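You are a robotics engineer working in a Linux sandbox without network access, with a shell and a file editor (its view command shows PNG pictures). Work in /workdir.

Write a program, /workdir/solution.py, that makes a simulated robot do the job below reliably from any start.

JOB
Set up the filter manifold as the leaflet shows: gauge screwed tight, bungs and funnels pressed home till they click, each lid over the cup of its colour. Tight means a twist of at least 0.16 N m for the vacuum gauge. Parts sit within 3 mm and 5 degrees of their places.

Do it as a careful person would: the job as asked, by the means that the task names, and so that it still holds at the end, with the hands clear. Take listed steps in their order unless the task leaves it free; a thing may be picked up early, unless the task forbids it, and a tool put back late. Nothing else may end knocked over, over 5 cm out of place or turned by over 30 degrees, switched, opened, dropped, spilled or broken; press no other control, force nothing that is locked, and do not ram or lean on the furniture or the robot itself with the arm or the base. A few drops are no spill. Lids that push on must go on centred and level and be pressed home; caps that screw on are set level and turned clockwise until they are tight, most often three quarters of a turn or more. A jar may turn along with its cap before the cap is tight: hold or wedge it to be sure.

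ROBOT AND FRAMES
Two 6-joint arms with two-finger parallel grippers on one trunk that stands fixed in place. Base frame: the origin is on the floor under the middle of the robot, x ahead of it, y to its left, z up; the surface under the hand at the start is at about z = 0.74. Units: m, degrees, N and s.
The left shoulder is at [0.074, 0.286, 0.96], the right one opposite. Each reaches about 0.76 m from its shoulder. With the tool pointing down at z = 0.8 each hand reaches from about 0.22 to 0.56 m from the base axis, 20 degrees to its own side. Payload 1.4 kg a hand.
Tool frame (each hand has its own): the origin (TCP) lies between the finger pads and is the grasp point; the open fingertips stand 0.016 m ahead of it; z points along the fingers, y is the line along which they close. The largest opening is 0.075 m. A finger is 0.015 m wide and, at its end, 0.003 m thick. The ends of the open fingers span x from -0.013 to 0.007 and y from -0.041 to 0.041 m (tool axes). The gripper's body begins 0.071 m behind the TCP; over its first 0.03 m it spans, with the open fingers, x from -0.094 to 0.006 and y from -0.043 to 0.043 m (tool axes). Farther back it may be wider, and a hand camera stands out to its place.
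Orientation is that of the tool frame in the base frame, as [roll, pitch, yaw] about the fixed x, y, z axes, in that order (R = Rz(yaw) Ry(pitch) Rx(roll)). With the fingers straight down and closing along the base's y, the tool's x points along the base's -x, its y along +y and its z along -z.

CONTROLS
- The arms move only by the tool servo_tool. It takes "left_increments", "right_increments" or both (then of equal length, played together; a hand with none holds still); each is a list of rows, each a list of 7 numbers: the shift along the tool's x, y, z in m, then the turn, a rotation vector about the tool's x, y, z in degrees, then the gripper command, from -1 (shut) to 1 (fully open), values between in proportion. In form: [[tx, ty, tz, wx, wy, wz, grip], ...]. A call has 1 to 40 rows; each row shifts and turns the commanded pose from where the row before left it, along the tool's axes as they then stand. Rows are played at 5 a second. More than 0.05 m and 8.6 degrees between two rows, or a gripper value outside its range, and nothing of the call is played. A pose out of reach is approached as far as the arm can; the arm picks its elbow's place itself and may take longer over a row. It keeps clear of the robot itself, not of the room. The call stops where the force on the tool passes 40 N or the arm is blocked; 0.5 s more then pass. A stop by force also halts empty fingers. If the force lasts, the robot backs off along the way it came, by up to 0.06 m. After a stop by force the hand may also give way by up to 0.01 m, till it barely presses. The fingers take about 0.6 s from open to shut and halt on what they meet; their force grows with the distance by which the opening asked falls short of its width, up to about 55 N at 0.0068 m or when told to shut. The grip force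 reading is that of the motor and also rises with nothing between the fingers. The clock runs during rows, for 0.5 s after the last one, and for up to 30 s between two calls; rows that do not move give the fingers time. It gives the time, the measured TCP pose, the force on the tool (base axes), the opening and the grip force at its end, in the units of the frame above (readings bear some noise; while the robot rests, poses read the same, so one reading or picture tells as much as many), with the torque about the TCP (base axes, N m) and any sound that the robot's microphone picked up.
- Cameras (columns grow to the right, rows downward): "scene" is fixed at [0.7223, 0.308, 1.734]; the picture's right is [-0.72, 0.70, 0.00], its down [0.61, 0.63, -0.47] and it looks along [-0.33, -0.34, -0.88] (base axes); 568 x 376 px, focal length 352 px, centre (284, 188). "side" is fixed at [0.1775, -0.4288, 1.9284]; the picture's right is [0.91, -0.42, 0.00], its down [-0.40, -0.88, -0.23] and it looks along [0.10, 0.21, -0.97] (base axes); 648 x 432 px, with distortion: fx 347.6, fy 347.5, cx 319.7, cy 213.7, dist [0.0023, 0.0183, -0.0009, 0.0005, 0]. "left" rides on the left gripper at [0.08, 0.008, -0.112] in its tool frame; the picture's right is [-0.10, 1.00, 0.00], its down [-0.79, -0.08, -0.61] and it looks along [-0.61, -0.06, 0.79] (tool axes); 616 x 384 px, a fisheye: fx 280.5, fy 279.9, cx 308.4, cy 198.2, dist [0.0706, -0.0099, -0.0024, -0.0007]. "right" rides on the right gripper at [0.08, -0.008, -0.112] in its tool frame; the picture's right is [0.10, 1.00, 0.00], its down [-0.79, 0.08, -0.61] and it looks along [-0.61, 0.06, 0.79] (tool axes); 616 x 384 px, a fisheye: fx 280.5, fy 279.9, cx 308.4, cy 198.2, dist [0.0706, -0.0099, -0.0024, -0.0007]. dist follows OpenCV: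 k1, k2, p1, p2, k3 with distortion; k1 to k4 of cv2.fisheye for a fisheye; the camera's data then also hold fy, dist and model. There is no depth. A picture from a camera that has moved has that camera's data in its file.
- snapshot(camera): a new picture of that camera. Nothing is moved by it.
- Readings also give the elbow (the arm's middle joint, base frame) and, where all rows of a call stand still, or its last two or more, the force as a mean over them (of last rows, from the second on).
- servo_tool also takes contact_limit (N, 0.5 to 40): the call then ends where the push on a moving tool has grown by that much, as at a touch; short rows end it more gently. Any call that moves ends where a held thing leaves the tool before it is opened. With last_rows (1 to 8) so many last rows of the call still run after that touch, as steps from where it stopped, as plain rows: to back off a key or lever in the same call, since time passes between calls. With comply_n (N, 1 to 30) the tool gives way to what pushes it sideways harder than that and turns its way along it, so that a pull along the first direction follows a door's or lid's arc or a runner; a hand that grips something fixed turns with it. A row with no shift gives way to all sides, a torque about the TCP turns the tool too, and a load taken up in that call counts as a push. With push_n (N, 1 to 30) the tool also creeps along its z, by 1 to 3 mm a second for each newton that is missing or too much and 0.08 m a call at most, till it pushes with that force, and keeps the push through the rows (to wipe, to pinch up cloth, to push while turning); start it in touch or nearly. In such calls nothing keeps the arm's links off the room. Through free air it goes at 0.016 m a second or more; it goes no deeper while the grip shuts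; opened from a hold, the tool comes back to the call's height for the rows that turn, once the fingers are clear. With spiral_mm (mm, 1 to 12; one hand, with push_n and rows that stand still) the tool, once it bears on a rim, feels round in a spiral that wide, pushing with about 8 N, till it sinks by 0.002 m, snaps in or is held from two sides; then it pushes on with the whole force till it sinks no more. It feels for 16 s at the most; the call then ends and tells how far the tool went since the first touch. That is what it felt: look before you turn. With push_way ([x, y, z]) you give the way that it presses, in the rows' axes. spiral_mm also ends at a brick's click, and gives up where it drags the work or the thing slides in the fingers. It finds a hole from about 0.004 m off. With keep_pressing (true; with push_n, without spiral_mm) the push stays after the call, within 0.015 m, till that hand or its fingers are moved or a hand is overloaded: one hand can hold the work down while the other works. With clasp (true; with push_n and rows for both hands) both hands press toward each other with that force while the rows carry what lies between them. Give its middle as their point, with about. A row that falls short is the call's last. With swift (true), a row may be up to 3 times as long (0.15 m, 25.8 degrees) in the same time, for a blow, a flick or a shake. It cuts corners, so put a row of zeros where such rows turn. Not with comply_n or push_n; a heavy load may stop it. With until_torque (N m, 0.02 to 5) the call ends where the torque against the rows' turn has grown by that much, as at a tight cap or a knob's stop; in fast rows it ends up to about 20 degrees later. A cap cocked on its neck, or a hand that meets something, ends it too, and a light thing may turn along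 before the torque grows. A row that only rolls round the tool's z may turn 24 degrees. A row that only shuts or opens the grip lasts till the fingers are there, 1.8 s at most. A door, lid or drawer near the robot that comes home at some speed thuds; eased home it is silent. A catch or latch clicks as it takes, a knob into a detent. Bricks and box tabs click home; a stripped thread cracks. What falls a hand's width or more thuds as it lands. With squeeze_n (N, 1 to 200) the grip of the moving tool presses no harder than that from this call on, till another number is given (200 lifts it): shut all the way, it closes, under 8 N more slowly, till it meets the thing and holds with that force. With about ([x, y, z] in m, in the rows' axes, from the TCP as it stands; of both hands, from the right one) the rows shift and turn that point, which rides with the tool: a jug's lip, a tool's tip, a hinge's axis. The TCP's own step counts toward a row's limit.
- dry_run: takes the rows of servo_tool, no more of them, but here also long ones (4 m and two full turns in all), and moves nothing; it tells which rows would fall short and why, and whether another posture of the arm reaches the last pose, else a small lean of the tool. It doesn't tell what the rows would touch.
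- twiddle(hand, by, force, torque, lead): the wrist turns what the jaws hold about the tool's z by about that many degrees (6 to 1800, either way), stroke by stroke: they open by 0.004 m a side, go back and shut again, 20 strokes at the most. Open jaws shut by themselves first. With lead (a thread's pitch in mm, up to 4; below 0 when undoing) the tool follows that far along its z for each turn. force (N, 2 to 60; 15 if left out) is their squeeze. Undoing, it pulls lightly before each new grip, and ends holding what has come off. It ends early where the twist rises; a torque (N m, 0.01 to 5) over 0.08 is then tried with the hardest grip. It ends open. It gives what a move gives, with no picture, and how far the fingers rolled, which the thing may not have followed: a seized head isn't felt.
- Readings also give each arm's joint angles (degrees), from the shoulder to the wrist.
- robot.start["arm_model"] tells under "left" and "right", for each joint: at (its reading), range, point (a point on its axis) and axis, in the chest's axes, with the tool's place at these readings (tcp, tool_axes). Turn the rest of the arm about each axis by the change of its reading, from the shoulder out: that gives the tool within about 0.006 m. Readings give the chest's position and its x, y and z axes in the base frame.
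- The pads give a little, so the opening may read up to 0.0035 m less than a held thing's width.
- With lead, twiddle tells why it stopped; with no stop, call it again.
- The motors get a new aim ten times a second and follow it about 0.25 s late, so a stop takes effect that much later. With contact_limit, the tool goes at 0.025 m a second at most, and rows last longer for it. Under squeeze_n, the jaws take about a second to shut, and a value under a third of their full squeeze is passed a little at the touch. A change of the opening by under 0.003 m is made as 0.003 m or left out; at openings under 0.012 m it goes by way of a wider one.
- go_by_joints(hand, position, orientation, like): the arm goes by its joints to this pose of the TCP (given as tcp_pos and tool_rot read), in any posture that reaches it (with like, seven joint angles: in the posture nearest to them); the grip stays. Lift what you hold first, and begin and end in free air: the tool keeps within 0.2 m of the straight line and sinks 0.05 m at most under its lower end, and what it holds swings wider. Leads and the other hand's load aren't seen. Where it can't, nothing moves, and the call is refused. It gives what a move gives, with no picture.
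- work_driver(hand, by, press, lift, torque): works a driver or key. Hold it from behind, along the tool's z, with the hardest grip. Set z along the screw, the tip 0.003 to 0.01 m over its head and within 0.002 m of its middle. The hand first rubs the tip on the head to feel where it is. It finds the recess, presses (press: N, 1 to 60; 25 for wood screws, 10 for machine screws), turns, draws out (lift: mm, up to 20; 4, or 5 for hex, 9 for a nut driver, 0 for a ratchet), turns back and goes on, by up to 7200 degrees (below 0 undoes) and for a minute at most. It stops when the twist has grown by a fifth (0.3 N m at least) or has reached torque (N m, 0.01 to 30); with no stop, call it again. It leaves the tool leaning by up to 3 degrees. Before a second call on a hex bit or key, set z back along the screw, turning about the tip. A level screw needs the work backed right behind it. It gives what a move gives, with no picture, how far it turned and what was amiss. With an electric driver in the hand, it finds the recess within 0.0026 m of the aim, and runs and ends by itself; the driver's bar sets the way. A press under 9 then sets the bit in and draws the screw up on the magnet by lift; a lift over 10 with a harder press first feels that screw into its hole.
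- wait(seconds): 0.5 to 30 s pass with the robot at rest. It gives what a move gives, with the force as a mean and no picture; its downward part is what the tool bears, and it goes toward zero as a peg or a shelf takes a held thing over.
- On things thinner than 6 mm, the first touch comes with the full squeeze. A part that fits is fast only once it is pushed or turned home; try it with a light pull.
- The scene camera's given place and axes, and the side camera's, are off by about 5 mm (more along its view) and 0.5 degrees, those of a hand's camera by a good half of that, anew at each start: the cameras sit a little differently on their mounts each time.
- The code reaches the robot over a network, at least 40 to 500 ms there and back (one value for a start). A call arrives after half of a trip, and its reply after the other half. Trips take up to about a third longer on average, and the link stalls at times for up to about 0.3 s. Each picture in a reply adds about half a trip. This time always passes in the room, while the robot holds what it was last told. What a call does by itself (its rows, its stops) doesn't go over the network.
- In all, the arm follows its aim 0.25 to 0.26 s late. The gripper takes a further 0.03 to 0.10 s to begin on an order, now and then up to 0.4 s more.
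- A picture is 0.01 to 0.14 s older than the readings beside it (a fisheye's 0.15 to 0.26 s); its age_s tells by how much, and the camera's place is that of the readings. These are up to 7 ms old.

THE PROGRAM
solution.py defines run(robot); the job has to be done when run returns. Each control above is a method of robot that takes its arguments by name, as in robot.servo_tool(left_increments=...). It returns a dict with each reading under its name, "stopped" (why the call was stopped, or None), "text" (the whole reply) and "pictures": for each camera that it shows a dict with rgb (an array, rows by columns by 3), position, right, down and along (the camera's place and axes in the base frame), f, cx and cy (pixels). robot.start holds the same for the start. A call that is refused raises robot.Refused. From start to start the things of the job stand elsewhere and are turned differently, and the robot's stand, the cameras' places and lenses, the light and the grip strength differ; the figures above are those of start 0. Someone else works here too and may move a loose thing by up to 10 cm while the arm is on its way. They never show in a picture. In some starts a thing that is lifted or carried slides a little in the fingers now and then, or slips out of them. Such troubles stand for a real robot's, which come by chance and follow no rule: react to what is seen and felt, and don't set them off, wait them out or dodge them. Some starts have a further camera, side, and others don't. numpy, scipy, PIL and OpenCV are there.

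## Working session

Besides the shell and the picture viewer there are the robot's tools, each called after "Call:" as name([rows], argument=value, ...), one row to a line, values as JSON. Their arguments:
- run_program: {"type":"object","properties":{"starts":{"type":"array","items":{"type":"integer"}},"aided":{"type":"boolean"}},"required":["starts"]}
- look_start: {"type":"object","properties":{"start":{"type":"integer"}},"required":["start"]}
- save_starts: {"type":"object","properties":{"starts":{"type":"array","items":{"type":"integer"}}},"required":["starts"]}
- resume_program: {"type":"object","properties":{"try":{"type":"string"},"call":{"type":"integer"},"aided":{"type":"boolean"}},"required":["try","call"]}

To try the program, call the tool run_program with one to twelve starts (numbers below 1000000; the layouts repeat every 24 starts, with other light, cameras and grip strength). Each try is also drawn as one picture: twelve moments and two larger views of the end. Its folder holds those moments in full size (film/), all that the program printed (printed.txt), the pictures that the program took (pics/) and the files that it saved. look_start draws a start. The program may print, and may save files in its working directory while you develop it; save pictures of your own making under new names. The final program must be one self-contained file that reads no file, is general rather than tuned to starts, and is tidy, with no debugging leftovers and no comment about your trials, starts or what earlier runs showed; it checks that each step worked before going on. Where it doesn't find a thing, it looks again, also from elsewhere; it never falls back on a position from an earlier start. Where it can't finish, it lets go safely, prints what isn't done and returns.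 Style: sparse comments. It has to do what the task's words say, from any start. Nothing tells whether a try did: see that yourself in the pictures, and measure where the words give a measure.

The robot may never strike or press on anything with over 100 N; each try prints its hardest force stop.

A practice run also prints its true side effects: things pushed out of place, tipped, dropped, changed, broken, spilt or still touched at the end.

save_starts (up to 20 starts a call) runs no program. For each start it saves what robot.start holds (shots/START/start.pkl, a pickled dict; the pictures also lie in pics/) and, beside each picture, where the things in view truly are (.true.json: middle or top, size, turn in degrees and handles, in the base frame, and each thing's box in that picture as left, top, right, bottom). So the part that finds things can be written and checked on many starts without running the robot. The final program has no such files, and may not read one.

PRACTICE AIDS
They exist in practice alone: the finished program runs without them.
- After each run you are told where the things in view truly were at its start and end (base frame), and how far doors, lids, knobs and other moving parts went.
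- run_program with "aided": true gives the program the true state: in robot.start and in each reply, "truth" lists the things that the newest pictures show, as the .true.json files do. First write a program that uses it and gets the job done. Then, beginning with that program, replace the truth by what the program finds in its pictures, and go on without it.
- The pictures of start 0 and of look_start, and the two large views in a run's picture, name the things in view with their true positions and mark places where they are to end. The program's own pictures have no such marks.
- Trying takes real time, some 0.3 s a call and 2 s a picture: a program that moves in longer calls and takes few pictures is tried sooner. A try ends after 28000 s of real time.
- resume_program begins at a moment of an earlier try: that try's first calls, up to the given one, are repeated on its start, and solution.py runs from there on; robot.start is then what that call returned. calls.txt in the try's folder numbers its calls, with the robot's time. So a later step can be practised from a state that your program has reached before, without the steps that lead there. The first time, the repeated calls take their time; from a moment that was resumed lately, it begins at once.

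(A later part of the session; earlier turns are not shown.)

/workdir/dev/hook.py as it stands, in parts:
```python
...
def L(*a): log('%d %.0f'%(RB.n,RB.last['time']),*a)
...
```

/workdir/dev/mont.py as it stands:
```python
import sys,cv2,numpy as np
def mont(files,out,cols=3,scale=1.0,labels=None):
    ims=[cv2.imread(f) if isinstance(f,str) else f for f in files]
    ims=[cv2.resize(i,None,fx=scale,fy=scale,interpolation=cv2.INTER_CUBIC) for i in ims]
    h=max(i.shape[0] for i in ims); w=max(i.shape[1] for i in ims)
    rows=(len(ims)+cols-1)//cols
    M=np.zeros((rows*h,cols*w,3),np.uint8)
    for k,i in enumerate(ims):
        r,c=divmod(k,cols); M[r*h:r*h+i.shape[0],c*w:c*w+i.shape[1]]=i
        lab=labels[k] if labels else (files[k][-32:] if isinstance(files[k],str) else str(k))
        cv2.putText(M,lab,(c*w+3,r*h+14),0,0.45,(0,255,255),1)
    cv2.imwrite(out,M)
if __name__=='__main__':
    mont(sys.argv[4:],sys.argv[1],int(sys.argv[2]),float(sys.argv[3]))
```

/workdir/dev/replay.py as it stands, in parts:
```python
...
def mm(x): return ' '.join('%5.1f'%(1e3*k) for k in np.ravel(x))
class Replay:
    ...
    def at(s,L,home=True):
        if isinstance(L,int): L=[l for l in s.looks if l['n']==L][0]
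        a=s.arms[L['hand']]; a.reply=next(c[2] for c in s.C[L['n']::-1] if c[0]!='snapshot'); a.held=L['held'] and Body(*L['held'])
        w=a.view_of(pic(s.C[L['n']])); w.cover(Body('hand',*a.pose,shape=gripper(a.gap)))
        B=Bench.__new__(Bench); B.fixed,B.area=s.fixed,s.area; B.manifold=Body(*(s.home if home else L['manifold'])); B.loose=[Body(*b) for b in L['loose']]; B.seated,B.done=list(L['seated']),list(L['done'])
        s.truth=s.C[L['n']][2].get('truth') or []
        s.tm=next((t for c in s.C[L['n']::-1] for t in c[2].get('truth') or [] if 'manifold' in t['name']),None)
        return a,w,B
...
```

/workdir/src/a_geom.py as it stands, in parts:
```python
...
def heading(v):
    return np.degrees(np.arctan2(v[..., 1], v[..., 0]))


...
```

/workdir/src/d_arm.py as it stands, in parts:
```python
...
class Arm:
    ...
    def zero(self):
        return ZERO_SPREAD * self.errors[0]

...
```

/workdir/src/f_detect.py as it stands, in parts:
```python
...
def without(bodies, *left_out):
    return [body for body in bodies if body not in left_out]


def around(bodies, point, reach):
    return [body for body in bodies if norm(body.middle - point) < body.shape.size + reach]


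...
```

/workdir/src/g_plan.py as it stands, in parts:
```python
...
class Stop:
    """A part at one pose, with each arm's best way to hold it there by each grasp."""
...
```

```bash
cd /workdir && cat src/f_detect.py; cat dev/hook.py dev/replay.py dev/ev.sh dev/lg.sh dev/see.py
```

```text
# ---------------------------------------------------------------- finding things

CELL = 0.004
BENCH = np.stack(np.meshgrid(np.arange(0.1, 0.9, CELL), np.arange(-1.0, 0.5, CELL), [TABLE]), -1)[:, :, 0]
IN_REACH = np.minimum(*(norm(flat(BENCH - shoulder(hand))) for hand in SIDE)) < 0.8
KIT = {("gauge", None): 1, ("bung", None): 3, ("support", None): 3, ("disc", None): 3, ("funnel", None): 3,
       **{("lid", colour): 1 for colour in COLOURS}}
# The paint that gives each kind away, with that paint's height and radius.
LOOKS = {"gauge": ("dial", 0.032, 0.024), "bung": ("brown", 0.02, 0.018), "support": ("cream", 0.04, 0.024),
         "disc": ("speckled", 0.009, 0.018), "funnel": ("amber", 0.035, 0.028), "lid": (None, 0.012, 0.026),
         "rack": ("slate", 0.025, 0.06)}
# The tilts at which each kind can rest, and how readily each is believed.
RESTS = {"gauge": {0: 1, 180: 0.9, 51: 0.9, 90: 0.8}, "bung": {0: 1, 180: 0.95, 71: 0.9, 90: 0.9},
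         "support": {0: 1, 58: 0.9, 180: 0.8, 90: 0.7}, "disc": {0: 1, 90: 0.65},
         "funnel": {90: 1, 0: 1, 180: 0.9}, "lid": {0: 1, 138: 0.9, 180: 0.85}}
# In the leaflet's order: the height of each part's foot when it is home, when it has surely entered,
# and when it first meets its seat (mm).
SEATS = {"gauge": (58, 63.5, 70), "bung": (64, 73, 80), "support": (68, 83, 92), "disc": (119, 127, 124),
         "funnel": (116.5, 120.5, 124), "lid": (184, 187.7, 191.5)}
PLACES = [(kind, index) for kind in SEATS for index in range(1 if kind == "gauge" else 3)]


def without(bodies, *left_out):
    return [body for body in bodies if body not in left_out]


def around(bodies, point, reach):
    return [body for body in bodies if norm(body.middle - point) < body.shape.size + reach]


def visible(view, points, covers):
    seen = view.shows(points)
    for cover in covers:
        seen[seen] = ~cover.hides(points[seen], view.p, -0.0004)
    return seen


def best_views(views, body, others, count):
    """The nearest views that show most of a body."""
    worth = np.array([visible(view, body.corners[::5], others).mean() ** 2 / norm(view.p - body.middle)
                      for view in views])
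    return [views[i] for i in np.argsort(-worth)[:count] if worth[i] > 0.4 * worth.max()]


def paint_map(views, paint, height, radius):
    """For each cell of the bench, how much of this paint the views show round it at that height."""
    points = BENCH + height * Z
    total, weight = np.zeros((2, *BENCH.shape[:2]), np.float32)
    for view in views:
        steepness = (view.p[2] - points[..., 2]) / norm(points - view.p) - 0.3
        window = np.ix_(*(np.nonzero(np.any(steepness > 0, axis))[0] for axis in (1, 0)))
        share = view.shows(points[window]) * np.maximum(steepness[window], 0) ** 3
        total[window] += share * view.painted(paint, points[window])
        weight[window] += share
    inner, outer = (cv2.GaussianBlur(total / (weight + 0.001), (0, 0), k * radius / CELL) for k in (0.65, 1.6))
    return (inner - 1.2 * outer) * IN_REACH * weight / (weight + 0.02)


def peaks(values, count):
    tops = np.argwhere((values == cv2.dilate(values, np.ones((9, 9), np.uint8))) & (values > 0.03))
    return [BENCH[i, j] for i, j in sorted(tops, key=lambda top: -values[tuple(top)])[:count]]


def resting(kind, spot, tilt=0, yaw=0, colour=None):
    """A body on the table with its middle over the spot."""
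    shape, R = SHAPES[kind], turn(2, yaw) @ turn(1, tilt)
    return Body(kind, flat(spot - R @ shape.middle) + (TABLE - np.min(shape.corners @ R[2])) * Z, R, colour)


def leaning(body):
    return [body] + [body.tilted(axis, 13) for axis in turn(2, np.arange(0, 360, 60))[..., 0]]


def paint_share(views, body, others):
    shares = []
    for paint, points in body.shape.paints.items():
        points = body.p + points @ body.R.T
        hits = [hit for view in views
                for hit in view.painted(paint or body.colour, points[visible(view, points, [body, *others])])]
        if len(hits) > 3:
            shares.append(np.mean(hits))
    return np.sqrt(np.mean(shares) * np.min(shares)) if shares else 0.0


def rate(views, body, others):
    """How sure it is that the body is there, from 0 to 1."""
    edges = slide(views, [body], others, np.zeros((1, 3)))
    shown = max((len(o.points) / o.possible for o in outlines(views, [body], others)), default=0)
    return edges * min(1.0, 0.1 + 1.2 * paint_share(views, body, others)) * min(1.0, shown / 0.8)


def likeliest(views, guesses, others, reach, spread=ON_TABLE):
    """The guess that, once fitted, agrees best with the views."""
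    for body in guesses:
        body.quality = slide(views[:2], [body], others, grid(reach, max(0.002, reach / 13)))
        body.quality *= 0.1 + paint_share(views[:2], body, others)
    guesses = sorted(guesses, key=lambda body: -body.quality)[:3]
    for body in guesses:
        fit(views, [body], others, spread)
        body.quality = rate(views, body, others)
    return max(guesses, key=lambda body: body.quality)


def identify(views, kind, spot, colour, others, tilts, spread):
    """The likeliest pose of a part near the spot, among these tilts."""
    others = around(others, spot, 0.2)
    views, best = best_views(views, resting(kind, spot), others, 3), None
    for tilt in tilts:
        belief = RESTS[kind][tilt]
        guesses = [resting(kind, spot, tilt, yaw, colour) for yaw in range(0, 360, 15 if tilt % 180 else 360)]
        body = likeliest(views, guesses, others, 0.012 + 0.45 * SHAPES[kind].size, spread)
        body.quality *= belief
        if best is None or body.quality > best.quality:
            best = body
        if best.quality > 0.55:
            break
    return best


def clashes(body, others):
    return any(norm(body.middle - other.middle) < 0.027 or other.distance(body.middle) < 0.004
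               or other.distance(body.corners).min() < -0.009 for other in others)


def detect(views, kind, colour, others, count, tilts, spread=ON_TABLE):
    paint, height, radius = LOOKS[kind]
    spots = [spot for spot in peaks(paint_map(views, paint or colour, height, radius), 40)
             if all(body.distance(spot + height * Z) > 0 and norm(flat(body.middle - spot)) > 0.02 for body in others)]
    return [identify(views, kind, spot, colour, others, tilts, spread) for spot in spots[:count]]


def find_manifold(views):
    red, green, blue = (peaks(paint_map(views, colour, 0.058, 0.018), 8) for colour in COLOURS)
    guesses = [Body("manifold", spot - CUPS[1] / 1000 * unit(way), turn(2, heading(way) + slack))
               for spot in green for way in [b - spot for b in blue] + [spot - r for r in red]
               if abs(norm(way) - 0.09) < 0.025 for slack in (-6, -3, 0, 3, 6)]
    guesses = [likeliest(best_views(views, body, (), 4), [body], (), 0.016) for body in guesses]
    return max((body for body in guesses if body.quality > 0.7 * LIKELY), key=lambda body: body.quality, default=None)


def find_rack(views, others):
    spots = [spot for spot in peaks(paint_map(views, *LOOKS["rack"]), 12)
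             if all(other.distance(spot) > 0.04 for other in others)][:5]
    racks = [likeliest(best_views(views, resting("rack", spot), others, 4),
                       [resting("rack", spot, 0, yaw) for yaw in range(0, 180, 6)], others, 0.03) for spot in spots]
    return sorted((rack for rack in racks if rack.quality > 0.7 * LIKELY), key=lambda rack: -rack.quality)[:1]


def find_obstacles(landmarks):
    """The leaflet as a wedge, and a post under each other high landmark."""
    marks = landmarks[(landmarks[:, 2] > TABLE + 0.02) & (norm(flat(landmarks)) < 1.2)]
    trios = marks[np.random.default_rng(0).integers(len(marks), size=(200, 3))]
    normals = unit(np.cross(trios[:, 1] - trios[:, 0], trios[:, 2] - trios[:, 0]))
    level = (np.abs(np.einsum("kni,ki->kn", marks - trios[:, :1], normals)) < 0.008) & (norm(normals) > 0.5)[:, None]
    sheet = marks[level[level.sum(1).argmax()]]
    middle = sheet.mean(0)
    normal = np.linalg.svd(sheet - middle)[2][2]
    along = unit(np.cross(normal, Z))
    up = np.cross(along, normal) / np.cross(along, normal)[2]
    spans = (sheet - middle) @ along
    runs = np.split(np.sort(spans), np.nonzero(np.diff(np.sort(spans)) > 0.12)[0] + 1)
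    spans = max(runs, key=len)
    face = np.array([middle + s * along + (z - middle[2]) * up
                     for s in (spans.min() - 0.025, spans.max() + 0.025) for z in (TABLE, sheet[:, 2].max() + 0.02)])
    wedge = Shape(blocks=[1000 * np.vstack([face, flat(face + 0.2 * up) + TABLE * Z])])
    leaflet = Body("leaflet", np.zeros(3), np.eye(3), shape=wedge)
    posts = marks[(leaflet.distance(marks) > 0.12) & (marks[:, 2] > TABLE + 0.095)]
    return [leaflet] + [Body("post", top, np.eye(3), shape=POST) for top in posts]


POST = Shape(tubes=[(0, 0, 35, -300, 20)])


class Bench:
    """What is known of the things on the bench."""

    def __init__(self, views, landmarks, manifold):
        self.fixed = find_obstacles(landmarks)
        self.manifold, self.astray = manifold, False
        self.loose, self.seated, self.done = [], [], []
        self.fixed += find_rack(views, self.bodies)
        self.find_missing(views)
        self.area = ConvexHull([body.middle[:2] for body in self.loose] + list(self.manifold.corners[:, :2]))

    @property
    def assembly(self):
        return [self.manifold] + [self.slot(*place) for place in self.seated]

    @property
    def bodies(self):
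        return self.fixed + self.assembly + self.loose

    def slot(self, kind, index):
        """A part of this kind at its place."""
        spot = np.array([PORT if kind == "gauge" else CUPS[index], 0, SEATS[kind][0]]) / 1000
        colour = COLOURS[index] if kind == "lid" else None
        return Body(kind, self.manifold.p + self.manifold.R @ spot, self.manifold.R, colour)

    def open_places(self, kind):
        return [place for place in PLACES if place[0] == kind and place not in self.seated]

    def missing(self):
        known = [(body.kind, body.colour) for body in self.bodies]
        return {name: count - known.count(name) for name, count in KIT.items() if known.count(name) < count}

    def find_missing(self, views):
        """Adds what the views show of the missing parts: first in their usual poses, then in any."""
        for usual, least in ((True, CERTAIN), (False, LIKELY)):
            found = []
            for (kind, colour), count in self.missing().items():
                tilts = list(RESTS[kind])[:1 if usual else None]
                found += detect(views, kind, colour, self.bodies, count + (7 if kind == "gauge" else 3), tilts)
            for body in sorted(found, key=lambda body: -body.quality):
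                if body.quality > least and (body.kind, body.colour) in self.missing():
                    self.loose += [] if clashes(body, self.bodies) else [body]

    def refit(self, view, part):
        """A loose part as the view shows it."""
        others = around(without(self.bodies, part), part.middle, 0.2)
        tilt = 0 if part.corners[:, 2].min() < TABLE + 0.015 else 3
        return locate(view, [part], others, 0.015, [5, 5, 3, tilt, tilt, 10])

    def review(self, view):
        """Forgets the loose parts that the view should show but doesn't, and returns them."""
        gone = []
        for part in around(self.loose, view.p, 0.3):
            shown = outlines([view], [part], without(self.bodies, part))
            if shown and len(shown[0].points) > 0.9 * shown[0].possible and self.refit(view, part).quality < AGREEING:
                gone.append(part)
        self.loose = without(self.loose, *gone)
        return gone

    def find_again(self, views):
        """Looks for what has gone missing, on the table and at the places that are due next."""
        manifold = self.astray and find_manifold(views)
        if manifold:
            self.manifold, self.astray = manifold, False
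        self.find_missing(views)
        due = self.open_places(next(kind for kind, index in PLACES if (kind, index) not in self.done))
        for place in [] if self.astray else due:
            slot, others = self.slot(*place), self.neighbours(place)
            if (slot.kind, slot.colour) in self.missing() and norm(views[-1].p - slot.middle) < 0.35:
                part = locate(views[-1], leaning(slot), others, 0.02, [5, 5, 5, 4, 4, 0])
                if part.quality > CERTAIN and rate(views[-1:], part, others) > LIKELY:
                    self.seated.append(place)

    def sight(self, view, place, covers):
        """A part at its place, as the view shows the manifold and what sits on it."""
        slot, manifold = self.slot(*place), self.manifold.at(self.manifold.p)
        parts = {other: self.slot(*other) for other in without(self.seated, place)}
        covers = covers + self.loose + [slot] * (place in self.seated)
        whole = [manifold, *parts.values()]
        quality = fit([view], whole, covers, [3, 3, 2, 0.15, 0.15, 0.7], pivot=slot.p,
                      shifts=across(view, slot.p, 0.016, DEPTHS))
        self.astray = quality < AGREEING
        if self.astray:
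            raise Trouble("the manifold is not where it was")
        slot.move(manifold.p - self.manifold.p, manifold.R @ self.manifold.R.T, self.manifold.p)
        if quality > 0.6 and len(Outline(view, [manifold], covers + whole[1:]).points) > 100:
            self.manifold = manifold.at(flat(manifold.p) + TABLE * Z, turn(2, heading(manifold.R[:, 0])))
        # Supports sit in their bungs with some play.
        stack = [parts[other] for other in parts if other[1] == place[1] and other[0] in ("support", "funnel")]
        if stack:
            seat = (slot.p - stack[0].p) @ stack[0].R
            if fit([view], stack, covers + without(whole, *stack), [1, 1, 0.3, 0.7, 0.7, 0], pivot=slot.p) > AGREEING:
                slot.p = stack[0].p + stack[0].R @ seat
        slot.quality = quality
        return slot

    def neighbours(self, place):
        return self.fixed + self.loose + [self.manifold] + [self.slot(*other) for other in without(self.seated, place)]

    def clear_of(self, place):
        """All bodies except a part that sits askew at this place."""
        return without(self.bodies, *around(self.loose, self.slot(*place).middle, 0))

    def inspect(self, view, place):
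        """What the view shows at a place: the part or None, how it ought to sit, and whether it does."""
        slot, others = self.sight(view, place, []), self.neighbours(place)
        part = locate(view, [slot], others, 0.012, [3, 3, 3, 3, 3, 0])
        if part.quality < 0.6:
            part = locate(view, leaning(slot), others, 0.015, [5, 5, 5, 4, 4, 0])
        if part.quality < CERTAIN:
            return None, slot, False
        off = part.middle - slot.middle
        aside = norm(np.cross(off, unit(slot.middle - view.p)))
        return part, slot, aside < 0.0035 and norm(off) < 0.011 and angle(part.axis, slot.axis) < 8

    def reopen(self, place, part):
        """Counts a place as empty again, and a part that sits askew there as loose."""
        self.seated.remove(place)
        self.loose += [part] if part else []
        raise Trouble(f"a {place[0]} " + ("sits askew" if part else "is not at its place"))


# dev hooks
import traceback, os
cv2.setNumThreads(1)
RB=None; JOB=None
def mm(x): return ' '.join('%.1f'%(1e3*k) for k in np.ravel(x))
def L(*a): log('%d %.0f'%(RB.n,RB.last['time']),*a)
def tr(kind,p):
    T=[t for t in RB.truth or [] if kind in t['name'] and (kind=='lid' or 'lid' not in t['name'])]
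    t=min(T,key=lambda t:norm(t['centre']-p),default=None)
    return t if t and (kind=='manifold' or norm(t['centre']-p)<.04) else None
def rel(b):
    """true minus believed place of b, relative to the manifold, in the frame along/across the view"""
    t,m,M=tr(b.kind,b.middle),tr('manifold',b.p),JOB.bench.manifold
    if not(t and m): return ''
    e=M.R@(turn(2,m['yaw']).T@np.subtract(t['centre'],m['centre'])-(b.middle-M.middle)@M.R); p,R=JOB.arm.pose
    return 'ERR '+mm(e@turn(2,heading(b.p-p-R@JOB.arm.mount[0])))+' tilt %s'%t['tilt']
def show(view,bodies,tag):
    im=cv2.resize(view.rgb[...,::-1],None,fx=2,fy=2,interpolation=cv2.INTER_CUBIC)
    for b in bodies:
        for u in Outline(view,[b],without(bodies,b)).pixels: cv2.circle(im,tuple(((u*2+.5)*16).round().astype(int).tolist()),14,(255,0,255),-1,cv2.LINE_AA,4)
    cv2.imwrite('fit_%03d_%s.jpg'%(RB.n,tag),im[20:660,300:940][::-1,::-1])
def wrap(cls,name,before=None,after=None):
    f=getattr(cls,name)
    def g(*a,**k):
        s=before(*a,**k) if before else None
        r=f(*a,**k)
        if after: after(r,s,*a,**k)
        return r
    setattr(cls,name,g)
def state(a): p,R=a.pose; return 'p %s F %s M %s gap %.1f %s'%(mm(p),a.reply[a.hand+'_ft_force'],a.reply[a.hand+'_moment'],a.gap*1e3,a.reply.get('heard') or '')
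def desc(b): return '%s %s at %s tilt %.0f'%(b.colour or '',b.kind,mm(b.middle),angle(b.axis,Z))
def hd(s,c): a,w,p,R=s.hold(c); q=a.ik(p,R)[0]; return 'pitch %.0f roll %.0f cost %.1f'%(angle(R[:,2],-Z),q[5],s.costs.flat[c])
def a_choose(c,s,j,costs):
    if getattr(j,'pend',None): a,b,place=j.pend; j.pend=None; b_carry(j,a,b,place,c)
wrap(Job,'choose',None,a_choose)
def b_carry(j,a,b,place,c): L('CARRY',a.hold(c)[0].hand,desc(a.body),hd(a,c),'->',place or desc(b.body),hd(b,c),'grip',GRIPS[a.body.kind][c%a.costs.shape[1]//60],'cpu %.0f'%_time.process_time())
wrap(Job,'carry',lambda j,a,b,place=None:setattr(j,'pend',(a,b,place)))
wrap(Job,'drag',lambda j,b:(L('DRAG',desc(b)),setattr(RB,'task',(RB.n,b.kind,b.middle,None))),lambda r,s,j,b:L(' dragged',desc(b)))
wrap(Job,'withdraw',lambda j:j.arm.held is None and L('  withdraw',state(j.arm)))
wrap(Trouble,'__init__',lambda s,m:L('TROUBLE',m,state(JOB.arm)))
wrap(Job,'survey',None,lambda r,s,j:(L('SURVEY',r.missing(),'q %.2f'%r.manifold.quality,[b.kind for b in r.fixed]),pickle.dump(([(a.errors,a.mount,a.white) for a in j.arms]),open('cal.pkl','wb'))))
wrap(Job,'search',lambda j:(L('SEARCH',j.bench.missing()),list(j.bench.loose))[1],lambda r,s,j:L(' found',*[desc(b) for b in without(j.bench.loose,*s)],j.bench.missing()))
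wrap(Bench,'refit',None,lambda r,s,B,w,b:((sys._getframe(2).f_code.co_name=='find' or r.quality<.4) and L('  refit',b.kind,mm(r.middle-b.middle),'q %.2f'%r.quality),r.quality<.4 and show(w,[r],'refit')))
def rel2(b,sl,pl):
    t,m,M=tr(b.kind,b.middle),tr('manifold',b.p),JOB.bench.manifold
    if m: RB.tm=m
    m=RB.__dict__.get('tm')
    if not(t and m): return ''
    e=M.R@(turn(2,m['yaw']).T@np.subtract(t['centre'],m['centre'])-(JOB.bench.slot(*pl).middle-M.middle)@M.R)-(b.middle-sl.middle); p,R=JOB.arm.pose
    return 'ERR '+mm(e@turn(2,heading(b.p-p-R@JOB.arm.mount[0])))+' tilt %s'%t['tilt']
def a_sight(r,s,B,w,pl,cov):
    RB.slot=r
    if cov: L('  sight',mm(r.p-s),'q %.2f'%r.quality,rel2(cov[0],r,pl)); show(w,[b.at(b.p+r.p-B.slot(*pl).p) for b in B.assembly]+cov,'sight')
wrap(Bench,'sight',lambda B,w,pl,c:B.slot(*pl).p,a_sight)
wrap(Arm,'check_load',lambda a,w:a.load,lambda r,s,a,w:norm(r.p-s.p)>1e-6 and L('  SLID',mm((r.middle-s.middle)@a.pose[1]),'turn %.1f'%angle(r.axis,s.axis)))
wrap(Arm,'press',None,lambda r,s,a,f,t:L('  press',f,state(a),'above '+mm(a.load.p[2]-RB.slot.p[2]) if a.held and 'slot' in RB.__dict__ else ''))
wrap(Arm,'settle',lambda *a:RB.n,lambda r,s,a,p,R,w=.0008:norm((a.pose[0]-p)*[1,1,.6])>w and L('  settle',RB.n-s,'left',mm(a.pose[0]-p)))
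wrap(Job,'grasp',None,lambda r,s,j,*a:L('  shut',state(j.arm)))
def a_servo(r,s,a,rows,**k):
    if 'until_torque' in k: L('  stroke',r,'q6 %.0f'%a.joints[5],state(a))
    if 'reach' in a.reply['text']: L('  REACH',[l for l in a.reply['text'].splitlines() if 'reach' in l][0][-110:],a.read_joints().round())
    if a.reply.get('heard') and 'push_n' not in k: L('  HEARD',a.reply['heard'])
wrap(Arm,'servo',None,a_servo)
def a_inspect(r,s,B,w,pl):
    b,sl,ok=r; b=b or sl.at(sl.p); L(' INSPECT' if sys._getframe(2).f_code.co_name=='secure' else '  inspect',pl,ok,mm((b.middle-sl.middle)@turn(2,heading(b.p-w.p))),'tilt %.1f q %.2f'%(angle(b.axis,Z),b.quality),'true',rel2(sl,sl,pl)); show(w,[b],'inspect')
wrap(Bench,'inspect',None,a_inspect)
import sys
LOOKS_F=open('looks.pkl','wb')
def a_look(w,s,a):
    B=JOB.bench; d=lambda b:b and (b.kind,b.p.copy(),b.R.copy(),b.colour)
    pickle.dump(dict(n=RB.n,by=sys._getframe(2).f_code.co_name,hand=a.hand,pose=a.pose,gap=a.gap,held=d(a.held),manifold=d(B.manifold),loose=[d(b) for b in B.loose],seated=list(B.seated),done=list(B.done),task=getattr(RB,'__dict__').get('task')),LOOKS_F); LOOKS_F.flush()
wrap(Arm,'look',None,a_look)
wrap(Job,'carry',lambda j,a,b,place=None:setattr(RB,'task',(RB.n,a.body.kind,a.body.middle,place)))
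wrap(Job,'secure',lambda j,place:setattr(RB,'task',(RB.n,place[0],None,place)))
wrap(Job,'survey',None,lambda r,s,j:pickle.dump(([(b.kind,b.p,b.R,b.shape.__dict__) for b in r.fixed],r.area),open('fixed.pkl','wb')))
RUN=run
def run(robot):
    global RB
    RB=Rec(robot); wrap(Job,'__init__',lambda j,r:globals().update(JOB=j))
    try: RUN(RB); L('DONE cpu %.0f'%_time.process_time(),JOB.undone())
    except Exception: L('FAILED',traceback.format_exc()); print('failed')
from lib import *
cv2.setNumThreads(1)
def mm(x): return ' '.join('%5.1f'%(1e3*k) for k in np.ravel(x))
class Replay:
    def __init__(s,run):
        s.run=run; s.C=calls(run); d=f'/workdir/runs/{run}/'; s.looks=[]; f=open(d+'looks.pkl','rb')
        while True:
            try: s.looks.append(pickle.load(f))
            except EOFError: break
        it=iter([c for c in s.C if c[0]=='snapshot'])
        rb=type('R',(),dict(start=s.C[0][2],snapshot=lambda s,camera:{'pictures':{camera:pic(next(it))}}))()
        s.arms={h:Arm(rb,h) for h in SIDE}
        for a,k in zip(s.arms.values(),pickle.load(open(d+'cal.pkl','rb'))): a.errors,a.mount,a.white=k
        F,s.area=pickle.load(open(d+'fixed.pkl','rb')); s.fixed=[]
        for kind,p,R,sh in F: S=Shape.__new__(Shape); S.__dict__=sh; s.fixed.append(Body(kind,p,R,shape=S))
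        s.home=s.looks[0]['manifold'] if s.looks else None
    def at(s,L,home=True):
        if isinstance(L,int): L=[l for l in s.looks if l['n']==L][0]
        a=s.arms[L['hand']]; a.reply=next(c[2] for c in s.C[L['n']::-1] if c[0]!='snapshot'); a.held=L['held'] and Body(*L['held'])
        w=a.view_of(pic(s.C[L['n']])); w.cover(Body('hand',*a.pose,shape=gripper(a.gap)))
        B=Bench.__new__(Bench); B.fixed,B.area=s.fixed,s.area; B.manifold=Body(*(s.home if home else L['manifold'])); B.loose=[Body(*b) for b in L['loose']]; B.seated,B.done=list(L['seated']),list(L['done'])
        s.truth=s.C[L['n']][2].get('truth') or []
        s.tm=next((t for c in s.C[L['n']::-1] for t in c[2].get('truth') or [] if 'manifold' in t['name']),None)
        return a,w,B
    def tr(s,kind,p):
        t=min((t for t in s.truth if kind_of(t)==kind),key=lambda t:norm(t['centre']-p),default=None)
        return t if t and norm(t['centre']-p)<.05 else None
    def true_slot(s,B,place):
        M=B.manifold; return s.tm['centre']+turn(2,s.tm['yaw'])@((B.slot(*place).middle-M.middle)@M.R)
for r in "$@"; do echo "== $r"; grep -h "TROUBLE\|SLID\|DRAG\|SEARCH\|found\|REACH\|HEARD\|DONE\|FAILED\|Error" /workdir/runs/$r/log.txt | sed 's/ p [-0-9. ]* F \[.*gap/ gap/' | cut -c1-150 | head -${N:-14}; done
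awk -v a=$2 -v b=$3 '$1>=a && $1<=b' /workdir/runs/$1/log.txt | sed 's/ M \[[^]]*\]//' | cut -c1-${W:-170}
from lib import *
ims=[];labs=[]
for spec in sys.argv[3:]:
    run,ns=spec.split(':'); C=calls(run)
    for n in map(int,ns.split(',')):
        while C[n][0]!='snapshot': n+=1
        ims.append(pic(C[n])['rgb'][::-1,::-1,::-1].copy()); labs.append(str(n))
mont(ims,'../view/a.png',int(sys.argv[1]),float(sys.argv[2]),labs)
```

```bash
cd /workdir && sh dev/lg.sh 022_start8 185 365 | grep -v "refit\|settle" | head -90
```

```text
190 344   shut p 390.7 354.7 775.0 F [-0.2, -0.1, 2.1] gap 34.9 
194 351   sight -1.8 -1.8 1.9 q 0.82 ERR -1.4 1.0 2.5 tilt 2
196 353   sight 0.5 3.4 2.2 q 0.81 ERR -0.8 0.5 1.5 tilt 1
202 360   press 7 p 433.2 -109.3 851.5 F [0.6, -5.9, 4.0] gap 36.7  above 9.2
203 361   press 7 p 432.8 -109.3 844.6 F [-1.1, -0.2, 1.5] gap 36.7  above 2.3
204 363   press 7 p 433.1 -109.0 839.6 F [-0.6, -3.8, 8.5] gap 36.7  above -2.6
205 364   press 7 p 433.1 -109.0 839.6 F [-1.3, -3.6, 8.5] gap 36.7  above -2.6
207 367   press 10 p 432.9 -109.1 839.0 F [-2.5, -3.6, 12.1] gap 36.7  above -3.2
208 369   press 18 p 433.0 -108.7 837.3 F [-4.9, -2.2, 17.5] gap 36.7  above -4.9
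209 370   press 25 p 432.6 -108.4 835.4 F [-9.0, -1.3, 24.2] gap 36.7  above -6.8
210 372   press 30 p 431.5 -106.7 830.6 F [-10.4, 0.0, 27.6] gap 36.7  above -11.5
214 379   inspect ('bung', 1) True -0.4 0.0 1.0 tilt 0.6 q 0.89 true ERR 1.0 0.6 1.5 tilt 0
216 381   inspect ('bung', 1) True -0.2 -0.1 1.0 tilt 0.8 q 0.80 true ERR 1.1 0.6 1.5 tilt 0
219 384   inspect ('bung', 1) True -0.2 -0.1 0.9 tilt 0.9 q 0.82 true ERR 1.0 0.6 1.5 tilt 0
220 386   shut p 434.3 -109.7 841.4 F [3.4, -2.3, 2.3] gap 36.7 
222 390   press 10 p 434.3 -109.4 838.9 F [0.9, -0.9, 13.6] gap 36.4  
223 391   press 18 p 434.6 -109.1 837.7 F [-1.3, 2.3, 20.1] gap 36.4  
224 393   press 25 p 434.5 -108.8 836.2 F [-3.0, 4.9, 24.9] gap 36.4  
225 395   press 30 p 433.3 -108.7 832.0 F [-5.3, 7.2, 28.3] gap 36.4  
225 395   withdraw p 433.3 -108.7 832.0 F [-5.3, 7.2, 28.3] gap 36.4 
228 398  INSPECT ('bung', 1) True -0.7 -0.1 1.1 tilt 0.2 q 0.86 true ERR 0.4 -0.2 1.5 tilt 0
228 398 TROUBLE a bung did not come home p 434.2 -108.5 878.8 F [0.6, -0.8, -2.7] gap 50.4 
228 398   withdraw p 434.2 -108.5 878.8 F [0.6, -0.8, -2.7] gap 50.4 
232 402   inspect ('bung', 1) True -0.5 0.1 0.9 tilt 0.5 q 0.91 true ERR 0.4 -0.2 1.5 tilt 0
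234 404   inspect ('bung', 1) True -0.2 -0.1 0.7 tilt 0.9 q 0.78 true ERR 0.4 -0.2 1.5 tilt 0
237 407   inspect ('bung', 1) True -0.3 -0.1 0.8 tilt 0.8 q 0.82 true ERR 0.4 -0.2 1.5 tilt 0
238 409   shut p 434.1 -108.9 839.7 F [-4.9, 4.9, -0.4] gap 37.1 
240 412   press 10 p 433.5 -108.5 837.7 F [1.4, -0.9, 12.3] gap 37.1  
241 414   press 18 p 433.3 -108.3 836.0 F [-2.0, 1.6, 18.8] gap 37.1  
242 416   press 25 p 435.0 -108.9 829.2 F [-3.9, 3.5, 20.7] gap 37.1  
243 417   press 30 p 435.4 -109.4 820.2 F [-4.2, 5.7, 28.4] gap 37.1  
243 417   withdraw p 435.4 -109.4 820.2 F [-4.2, 5.7, 28.4] gap 37.1 
246 420  INSPECT ('bung', 1) True -0.2 0.0 0.8 tilt 1.2 q 0.78 true ERR 1.0 0.6 1.5 tilt 0
246 420 TROUBLE a bung did not come home p 435.9 -107.9 865.7 F [1.5, -2.7, -2.1] gap 51.1 
246 420   withdraw p 435.9 -107.9 865.7 F [1.5, -2.7, -2.1] gap 51.1 
250 424   inspect ('bung', 1) True -0.5 0.2 1.2 tilt 0.4 q 0.94 true ERR 1.1 0.6 1.5 tilt 0
252 426   inspect ('bung', 1) True -0.4 0.0 1.0 tilt 0.6 q 0.83 true ERR 1.1 0.6 1.5 tilt 0
255 429   inspect ('bung', 1) True -0.1 0.0 0.8 tilt 0.7 q 0.79 true ERR 1.0 0.6 1.5 tilt 0
256 432   shut p 435.2 -108.4 841.5 F [2.5, -2.5, 2.6] gap 36.0 
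258 434   press 10 p 435.4 -108.6 839.6 F [-0.8, 1.2, 10.2] gap 35.6  
259 436   press 18 p 434.8 -108.4 837.9 F [-1.8, 0.3, 19.0] gap 35.6  
260 438   press 25 p 434.8 -107.9 836.5 F [-4.3, 4.2, 24.1] gap 35.6  
261 440   press 30 p 434.2 -107.2 831.8 F [-7.1, 5.8, 28.4] gap 35.6  
261 440   withdraw p 434.2 -107.2 831.8 F [-7.1, 5.8, 28.4] gap 35.6 
264 442  INSPECT ('bung', 1) True -0.8 -0.2 1.3 tilt 0.2 q 0.89 true ERR 0.4 -0.2 1.5 tilt 0
264 442 TROUBLE a bung did not come home p 434.6 -108.1 878.2 F [-0.6, -0.5, -1.9] gap 49.7 
264 442   withdraw p 434.6 -108.1 878.2 F [-0.6, -0.5, -1.9] gap 49.7 
268 450   inspect ('bung', 1) True 0.5 -0.2 0.7 tilt 0.8 q 0.91 true ERR -0.1 0.5 1.5 tilt 0
270 452   inspect ('bung', 1) True 0.7 -0.1 0.5 tilt 1.6 q 0.86 true ERR -0.1 0.4 1.5 tilt 0
275 457   inspect ('bung', 1) True 0.7 -0.2 0.7 tilt 1.9 q 0.83 true ERR -0.1 0.4 1.5 tilt 0
276 459   shut p 428.4 -112.5 840.2 F [-2.4, 6.2, -0.1] gap 36.7 
278 462   press 10 p 429.7 -110.8 837.5 F [-2.1, -2.1, 10.7] gap 36.7  
279 464   press 18 p 429.9 -110.0 835.4 F [-5.6, -3.1, 17.1] gap 36.7  
280 466   press 25 p 430.2 -108.9 831.9 F [-13.3, 1.7, 23.3] gap 37.1  
281 467   press 30 p 433.4 -108.3 819.1 F [-10.1, 1.3, 24.6] gap 37.1  
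281 467   withdraw p 433.4 -108.3 819.1 F [-10.1, 1.3, 24.6] gap 37.1 
284 470  INSPECT ('bung', 1) True 0.6 0.1 0.6 tilt 1.8 q 0.91 true ERR -0.1 0.4 1.5 tilt 0
284 470 TROUBLE a bung did not come home p 431.8 -112.1 860.5 F [0.6, -2.5, -0.9] gap 51.1 
284 470   withdraw p 431.8 -112.1 860.5 F [0.6, -2.5, -0.9] gap 51.1 
289 483   inspect ('bung', 1) True 0.3 0.1 -0.4 tilt 1.6 q 0.79 true ERR -0.1 -0.4 1.5 tilt 0
291 485   inspect ('bung', 1) True -0.1 0.2 0.5 tilt 1.0 q 0.82 true ERR -0.1 -0.4 1.5 tilt 0
295 489   inspect ('bung', 1) True -0.0 0.2 0.6 tilt 0.5 q 0.81 true ERR -0.1 -0.4 1.5 tilt 0
296 491   shut p 438.0 -109.9 841.3 F [-1.8, -1.1, -0.4] gap 37.1 
298 494   press 10 p 437.8 -110.2 839.4 F [6.0, 3.8, 11.6] gap 36.7  
299 496   press 18 p 437.4 -110.0 837.8 F [5.8, 3.0, 18.5] gap 36.7  
300 498   press 25 p 436.9 -111.0 835.1 F [2.9, 2.2, 22.9] gap 36.7 snap 
300 498   withdraw p 436.9 -111.0 835.1 F [2.9, 2.2, 22.9] gap 36.7 snap
303 501  INSPECT ('bung', 1) True 0.2 0.1 -0.6 tilt 0.4 q 0.88 true ERR 0.7 -0.9 0.5 tilt 0
303 501 CARRY right  support at 563.0 -55.2 768.0 tilt 0 pitch 18 roll 2 cost 0.1 -> ('support', 0) pitch 18 roll 1 cost 0.1 grip (54, 35, 7, 0, 0) cpu 64
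313 524   shut p 559.1 -54.1 796.1 F [6.2, 2.9, 1.3] gap 52.9 
317 527   sight 0.6 2.1 2.8 q 0.85 ERR 3.0 -1.6 2.0 tilt 0
319 529   sight -1.6 0.1 1.5 q 0.87 ERR 1.6 -1.0 0.8 tilt 1
321 532   press 3.5 p 428.9 -20.8 882.8 F [-0.4, -1.2, 2.2] gap 52.9  above 22.1
322 533   press 3.5 p 428.6 -20.5 878.2 F [-0.1, -0.5, 0.6] gap 52.9  above 17.5
323 534   press 3.5 p 428.6 -20.7 871.3 F [0.9, 0.3, 1.9] gap 52.9  above 10.6
324 536   press 3.5 p 428.6 -20.4 866.0 F [-0.5, 0.1, 0.6] gap 52.9  above 5.3
325 537   press 3.5 p 428.8 -20.8 860.2 F [0.8, -1.3, 1.0] gap 52.9  above -0.5
326 539   press 3.5 p 428.8 -20.8 860.0 F [1.3, -0.5, 6.6] gap 52.9  above -0.6
329 542  INSPECT ('support', 0) True -0.3 0.7 -0.9 tilt 1.1 q 0.66 true ERR 1.2 -1.4 0.5 tilt 0
329 542 CARRY right  support at 552.4 -388.2 768.0 tilt 0 pitch 6 roll 2 cost 0.0 -> ('support', 1) pitch 6 roll 3 cost 0.0 grip (54, 35, 7, 0, 0) cpu 76
341 566   shut p 551.9 -384.7 794.1 F [6.5, -0.9, 2.8] gap 52.9 
345 570   sight 0.4 -1.8 2.0 q 0.78 ERR 1.3 -1.8 -0.0 tilt 0
347 572   sight -0.2 0.2 1.9 q 0.79 ERR 1.8 -1.5 1.0 tilt 1
354 580   press 3.5 p 437.9 -110.0 885.0 F [-0.2, -1.0, 0.4] gap 52.9  above 24.4
355 581   press 3.5 p 436.7 -110.0 880.3 F [-0.5, 0.5, 0.4] gap 52.9  above 19.6
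356 582   press 3.5 p 436.3 -110.1 874.0 F [-1.1, -0.9, 0.1] gap 52.9  above 13.3
357 584   press 3.5 p 436.5 -110.0 868.6 F [0.6, 0.6, 1.1] gap 52.9  above 8.0
358 585   press 3.5 p 436.2 -109.8 862.3 F [0.4, 0.5, 0.7] gap 52.9  above 1.7
359 587   press 3.5 p 436.3 -110.2 859.8 F [4.6, 1.8, 7.5] gap 52.9  above -0.8
360 588   press 3.5 p 436.2 -110.0 859.8 F [3.9, 1.7, 8.2] gap 52.9  above -0.8
```

```bash
cd /workdir && for r in runs/022* runs/021*; do echo "== $r"; awk '/CARRY/{k=$5" "$6} /snap/&&/press/{printf "%s:%s(%s) ", k, $4, $12}' $r/log.txt | sed 's/ at//g; s/\]//g'; echo; done; sh dev/lg.sh 022_start8 360 380 | cut -c1-200 | head
```

```text
== runs/022_start0
bung:30(22.0) bung:25(25.0) bung:18(16.2) funnel:25(22.9) funnel:10(9.6) funnel:10(10.8) 
== runs/022_start1
bung:18(17.9) bung:18(18.7) bung:18(16.3) 
== runs/022_start12
bung:25(24.6) bung:18(15.6) bung:18(20.2) 
== runs/022_start13
bung:18(18.5) bung:18(17.1) bung:18(18.8) funnel:18(19.9) funnel:18(19.0) funnel:10(9.1) 
== runs/022_start16
bung:18(19.4) bung:18(18.0) bung:18(20.2) funnel:18(18.7) funnel:10(9.9) funnel:25(25.4) 
== runs/022_start17
bung:25(26.0) bung:18(18.4) bung:25(23.6) funnel:18(18.4) funnel:18(19.2) funnel:25(23.6) 
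== runs/022_start22
bung:25(26.0) bung:18(19.4) bung:18(18.0) 
== runs/022_start8
bung:18(17.0) bung:18(16.1) bung:25(22.9) 
== runs/021_start13
bung:25(18.9) bung:18(18.2) bung:18(19.3) 
== runs/021_start16
bung:18(16.4) bung:18(18.7) bung:18(16.4) funnel:18(19.2) 
== runs/021_start3
bung:18(16.6) bung:25(24.5) bung:18(16.1) funnel:10(13.5) funnel:18(18.1) funnel:18(15.9) 
== runs/021_start8
bung:18(18.5) bung:25(22.8) bung:25(25.5) funnel:10(12.4) funnel:25(24.7) 
360 588   press 3.5 p 436.2 -110.0 859.8 F [3.9, 1.7, 8.2] gap 52.9  above -0.8
363 591  INSPECT ('support', 1) True -0.3 0.3 -0.7 tilt 0.7 q 0.63 true ERR 0.8 -0.9 0.5 tilt 0
363 591 TROUBLE a support is out of reach p 438.1 -110.3 924.7 F [-2.0, -0.1, -1.4] gap 67.0 
363 591   withdraw p 438.1 -110.3 924.7 F [-2.0, -0.1, -1.4] gap 67.0 
365 606 TROUBLE a support is out of reach p 438.8 -110.1 995.3 F [5.3, 1.2, 2.0] gap 74.9 
365 606   withdraw p 438.8 -110.1 995.3 F [5.3, 1.2, 2.0] gap 74.9 
367 619 TROUBLE a support is out of reach p 439.2 -110.3 1040.1 F [3.6, 1.3, 2.0] gap 74.9 
367 619   withdraw p 439.2 -110.3 1040.1 F [3.6, 1.3, 2.0] gap 74.9 
369 631 TROUBLE a support is out of reach p 439.2 -110.3 1040.0 F [4.2, 1.4, 0.7] gap 74.9 
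369 631   withdraw p 439.2 -110.3 1040.0 F [4.2, 1.4, 0.7] gap 74.9 
```

```bash
cd /workdir && cat dev/lib.py dev/rec.py | head -90; cat dev/ed.py
```

```text
import glob,sys,pickle,time,os
sys.path.insert(0,'/workdir/dev')
from mont import mont
for _f in sorted(glob.glob('/workdir/src/*.py')): exec(compile(open(_f).read(),_f,'exec'))
np.set_printoptions(precision=4,suppress=True,linewidth=200)
def draw(view,bodies,others=(),size=400,pad=12,pts=None):
    o=Outline(view,bodies,others); u=o.pixels if len(o.pixels) else view.project(np.array([b.middle for b in bodies]))
    lo=u.min(0)-pad; hi=u.max(0)+pad; c=(lo+hi)/2; w=max((hi-lo).max(),40); s=size/w
    M=np.array([[s,0,size/2-s*c[0]],[0,s,size/2-s*c[1]]]); im=cv2.warpAffine(view.rgb,M,(size,size),flags=cv2.INTER_CUBIC)[...,::-1].copy()
    if len(o.pixels):
        off,wt=o.match(1.5)
        for p,f,k in zip(o.pixels,off,wt): cv2.circle(im,tuple(((M@[*p,1])*16).round().astype(int).tolist()),18,(0,255,0) if abs(f)<.8 and k>.15 else (255,0,255),-1,cv2.LINE_AA,4)
    return im[::-1,::-1].copy() if view.fisheye else im
def calls(run):
    out=[]; f=open(f'/workdir/runs/{run}/calls.pkl','rb')
    while True:
        try: out.append(pickle.load(f))
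        except EOFError: break
    files=sorted((x for x in glob.glob(f'/workdir/runs/{run}/pics/*.png') if not os.path.basename(x).startswith('000')),key=lambda x:int(os.path.basename(x).split('_')[0]))
    snaps=[c for c in out if c[0]=='snapshot']
    for c,x in zip(snaps,files): c[2]['pictures'][c[1]['camera']]['file']=x
    return out
def pic(c):
    p=dict(c[2]['pictures'][c[1]['camera']]); p['rgb']=cv2.imread(p['file'])[...,::-1].copy(); return p
def survey(run,n=20):
    C=calls(run); snaps=[c for c in C if c[0]=='snapshot']; it=iter(snaps)
    rb=type('R',(),dict(start=C[0][2],snapshot=lambda s,camera:{'pictures':{camera:pic(next(it))}}))()
    arms={h:Arm(rb,h) for h in SIDE}; views=[]; last=C[0][2]
    for c in C[3:]:
        if c[0]=='snapshot':
            a=arms[c[1]['camera']]; a.reply=last; views.append(a.view_of(pic(c)))
            if len(views)==n: break
        else: last=c[2]
    for a in arms.values(): a.find_mount([v for v in views if v.arm is a]); a.reply=last
    T={}
    for c in [C[0]]+snaps[:n+2]:
        for t in c[2].get('truth') or []:
            if not any(k[0]==t['name'] and norm(np.subtract(k[1],t['centre']))<.01 for k in T): T[t['name'],tuple(t['centre'])]=t
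    return list(arms.values()),views,list(T.values())
def views_of(run,cal='009_start0'):
    C=calls(run); snaps=[c for c in C if c[0]=='snapshot']; it=iter(snaps)
    rb=type('R',(),dict(start=C[0][2],snapshot=lambda s,camera:{'pictures':{camera:pic(next(it))}}))()
    arms={h:Arm(rb,h) for h in SIDE}; K=pickle.load(open(f'/workdir/dev/cal_{cal}.pkl','rb'))[0]; V={}; last=C[0][2]
    for a in arms.values(): a.errors,a.mount,a.white=K[a.hand]
    for n,c in enumerate(C):
        if c[0]=='snapshot':
            a=arms[c[1]['camera']]; a.reply=last; w=V[n]=a.view_of(pic(c)); w.cover(Body("hand",*a.pose,shape=gripper(a.gap))); w.tcp=a.pose
        elif 'time' in c[2]: last=c[2]
    return V
import json
def things(s):
    T={}
    for f in glob.glob(f'/workdir/shots/{s}/pics/*.true.json'):
        for t in json.load(open(f))['things']: T[(t['name'],tuple(t.get('centre',t.get('top'))))]=t
    return [T[k] for k in sorted(T)]
def run_of(s): return '0%d_start%d'%(15+s//12,24+s)
def calibrated(s):
    arms,views,T=survey(run_of(s),21); K,plays,marks=pickle.load(open(f'/workdir/dev/cal/{s}.pkl','rb'))
    for a in arms: a.errors,a.mount,a.white=K[a.hand]
    for w,p in zip(views,plays): w.play=p; w.arm.place_view(w)
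    return arms,views,marks
def kind_of(t): return [k for k in ('lid','manifold','gauge','bung','support','disc','funnel') if k in t['name']][0]


import pickle, time as _time
LOG=open('log.txt','w'); v=np.array
np.set_printoptions(precision=4,suppress=True,linewidth=200)
def log(*a): print(*a,file=LOG,flush=True)
class Rec:
    def __init__(s,robot): s.r=robot;s.Refused=robot.Refused;s.start=s.last=robot.start;s.n=0;s.f=open('calls.pkl','wb');s.truth=robot.start.get('truth');s.put('start',{},robot.start)
    def put(s,n,k,r):
        r=dict(r); r['pictures']={c:{a:b for a,b in p.items() if a!='rgb'} for c,p in (r.get('pictures') or {}).items()}
        pickle.dump((n,k,r),s.f); s.f.flush()
    def __getattr__(s,n):
        def f(**k):
            s.n+=1
            r=getattr(s.r,n)(**k)
            if 'time' in r: s.last=r
            if n=='snapshot': s.truth=r.get('truth')
            s.put(n,k,r)
            return r
        return f
def sub(f,a,b):
    f='/workdir/src/'+[x for x in __import__('os').listdir('/workdir/src') if x.startswith(f)][0] if len(f)==1 else f
    s=open(f).read(); assert s.count(a)==1,(f,a,s.count(a)); open(f,'w').write(s.replace(a,b))
def between(f,a,b,new):
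    f='/workdir/src/'+[x for x in __import__('os').listdir('/workdir/src') if x.startswith(f)][0] if len(f)==1 else f
    s=open(f).read(); assert s.count(a)==1,(f,a,s.count(a)); i=s.index(a); j=s.index(b,i+1) if b else len(s); open(f,'w').write(s[:i]+new+s[j:])
```

```bash
cd /workdir && cat build.sh; ls dev | tr '\n' ' '; grep -l "resume\|cal_" dev/*.py | head; sed -n 200,212p runs/022_start8/calls.txt | cut -c1-200
```

```text
cd /workdir; cat src/*.py dev/rec.py dev/hook.py $1 > solution.py; python dev/names.py solution.py
G.pkl an0.py an1.py an2.py ba0.py ba_004_start0.pkl ba_004_start6.pkl ba_004_start7.pkl base0.py cal cal0.py cal_0.pkl cal_009_start0.pkl cal_009_start1.pkl cal_009_start14.pkl cal_009_start21.pkl cal_009_start4.pkl cal_1.pkl cal_14.pkl cal_21.pkl cal_4.pkl calall.py carve.py closeviews.pkl detall.py e1.py e2.py e3.py e4.py e5.py e_calib_anchor.txt ed.py errs.py ev.sh exp_base.py fing.py geo.py geo2.py geo_head.py hook.py kin.py lg.sh lib.py lst.py mont.py moves.py names.py par.sh plotall.py rec.py replay.py see.py simplan.py t1.py t10.py t11.py t12.py t13.py t14.py t15.py t16.py t17.py t18.py t19.py t2.py t20.py t21.py t22.py t23.py t24.py t25.py t3.py t30.py t31.py t32.py t33.py t34.py t35.py t36.py t37.py t4.py t5.py t6.py t7.py t8.py t9.py tri.py true_009_start0.pkl true_009_start1.pkl true_009_start14.pkl true_009_start21.pkl true_009_start4.pkl vis0.py dev/exp_base.py
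dev/lib.py
dev/t11.py
dev/t13.py
dev/t7.py
dev/t8.py
200 357.6 s servo_tool
201 358.6 s servo_tool
202 360.0 s servo_tool
203 361.3 s servo_tool
204 362.7 s servo_tool
205 364.1 s servo_tool
206 365.0 s servo_tool
207 366.8 s servo_tool
208 368.6 s servo_tool
209 370.3 s servo_tool
210 372.1 s servo_tool
211 373.2 s servo_tool
212 375.0 s servo_tool
```

```bash
cd /workdir && grep -n "cal_" dev/exp_base.py | cut -c1-250; cat > dev/p1.py <<'E'
from replay import *
for run in ('022_start8','022_start1','022_start12','022_start22'):
    r=Replay(run); L=r.looks[-1]; a,w,B=r.at(L,home=False); arms=list(r.arms.values())
    print(run,L['n'],[(b.kind,(b.middle*1e3).round()) for b in B.fixed], 'manifold',mm(B.manifold.middle),heading(B.manifold.R[:,0]).round(), 'zero',arms[1].zero.round(1))
    kind='support' if run.endswith('t8') else 'disc'
    for b in B.loose:
        if b.kind==kind:
            o=without(B.bodies,b)
            print('  ',mm(b.middle),'cost',Stop(arms,b,o).costs.min(),'alone',Stop(arms,b,[]).costs.min(),[(x.kind,mm(x.middle)) for x in around(o,b.middle,.09)])
E
cd dev && export OMP_NUM_THREADS=1 OPENBLAS_NUM_THREADS=1 && python p1.py
```

```text
21:    rb=Rec(robot); arms=[Arm(rb,h) for h in SIDE]; C=pickle.load(open(f'/workdir/dev/cal_{cal}.pkl','rb'))[0]
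022_start8 363 [('leaflet', array([806., -97., 880.])), ('post', array([ 547., -733.,  725.])), ('post', array([ 550., -756.,  714.])), ('rack', array([ 513., -462.,  756.]))] manifold 439.2 -150.7 780.5 -87.0 zero [ 0.1  0.2  0.5 -3.3 -0.5 -3.3]
   585.5 -815.4 767.0 cost inf alone 3.2085300272487904 [('post', '547.0 -733.3 724.7'), ('post', '550.2 -755.6 714.5')]
022_start1 368 [('leaflet', array([ 830., -202.,  880.])), ('rack', array([ 550., -519.,  756.]))] manifold 495.2 -198.0 780.5 -91.0 zero [ 0.   0.4  0.4 -2.1  1.8 -0.5]
   661.7 -649.6 742.0 cost inf alone inf [('rack', '550.1 -518.7 755.5')]
022_start12 439 [('leaflet', array([811., -92., 872.])), ('rack', array([ 595., -460.,  756.]))] manifold 535.3 -138.4 780.5 -90.0 zero [ 0.5  0.4 -0.2  0.5  1.3 -1.2]
   771.1 -406.7 745.0 cost inf alone inf [('leaflet', '810.6 -92.5 871.6'), ('rack', '594.6 -460.4 755.5')]
   537.1  -7.2 860.4 cost 2.7325783132161106 alone 0.12940194019818294 [('leaflet', '810.6 -92.5 871.6'), ('manifold', '535.3 -138.4 780.5'), ('bung', '534.9  -7.9 818.0'), ('bung', '535.2 -97.9 818.0'), ('support', '534.9  -7.9 836.0'), ('support', '535.2 -97.9 836.0')]
022_start22 379 [('leaflet', array([ 823., -294.,  878.])), ('post', array([ 585., -877.,  723.])), ('rack', array([ 549., -611.,  756.]))] manifold 490.1 -291.3 780.5 -90.0 zero [ 0.8  0.7  0.1 -1.3  1.9 -2.5]
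   730.4 -607.4 745.0 cost inf alone inf [('leaflet', '823.1 -294.2 878.2'), ('rack', '548.6 -611.2 755.5')]
```

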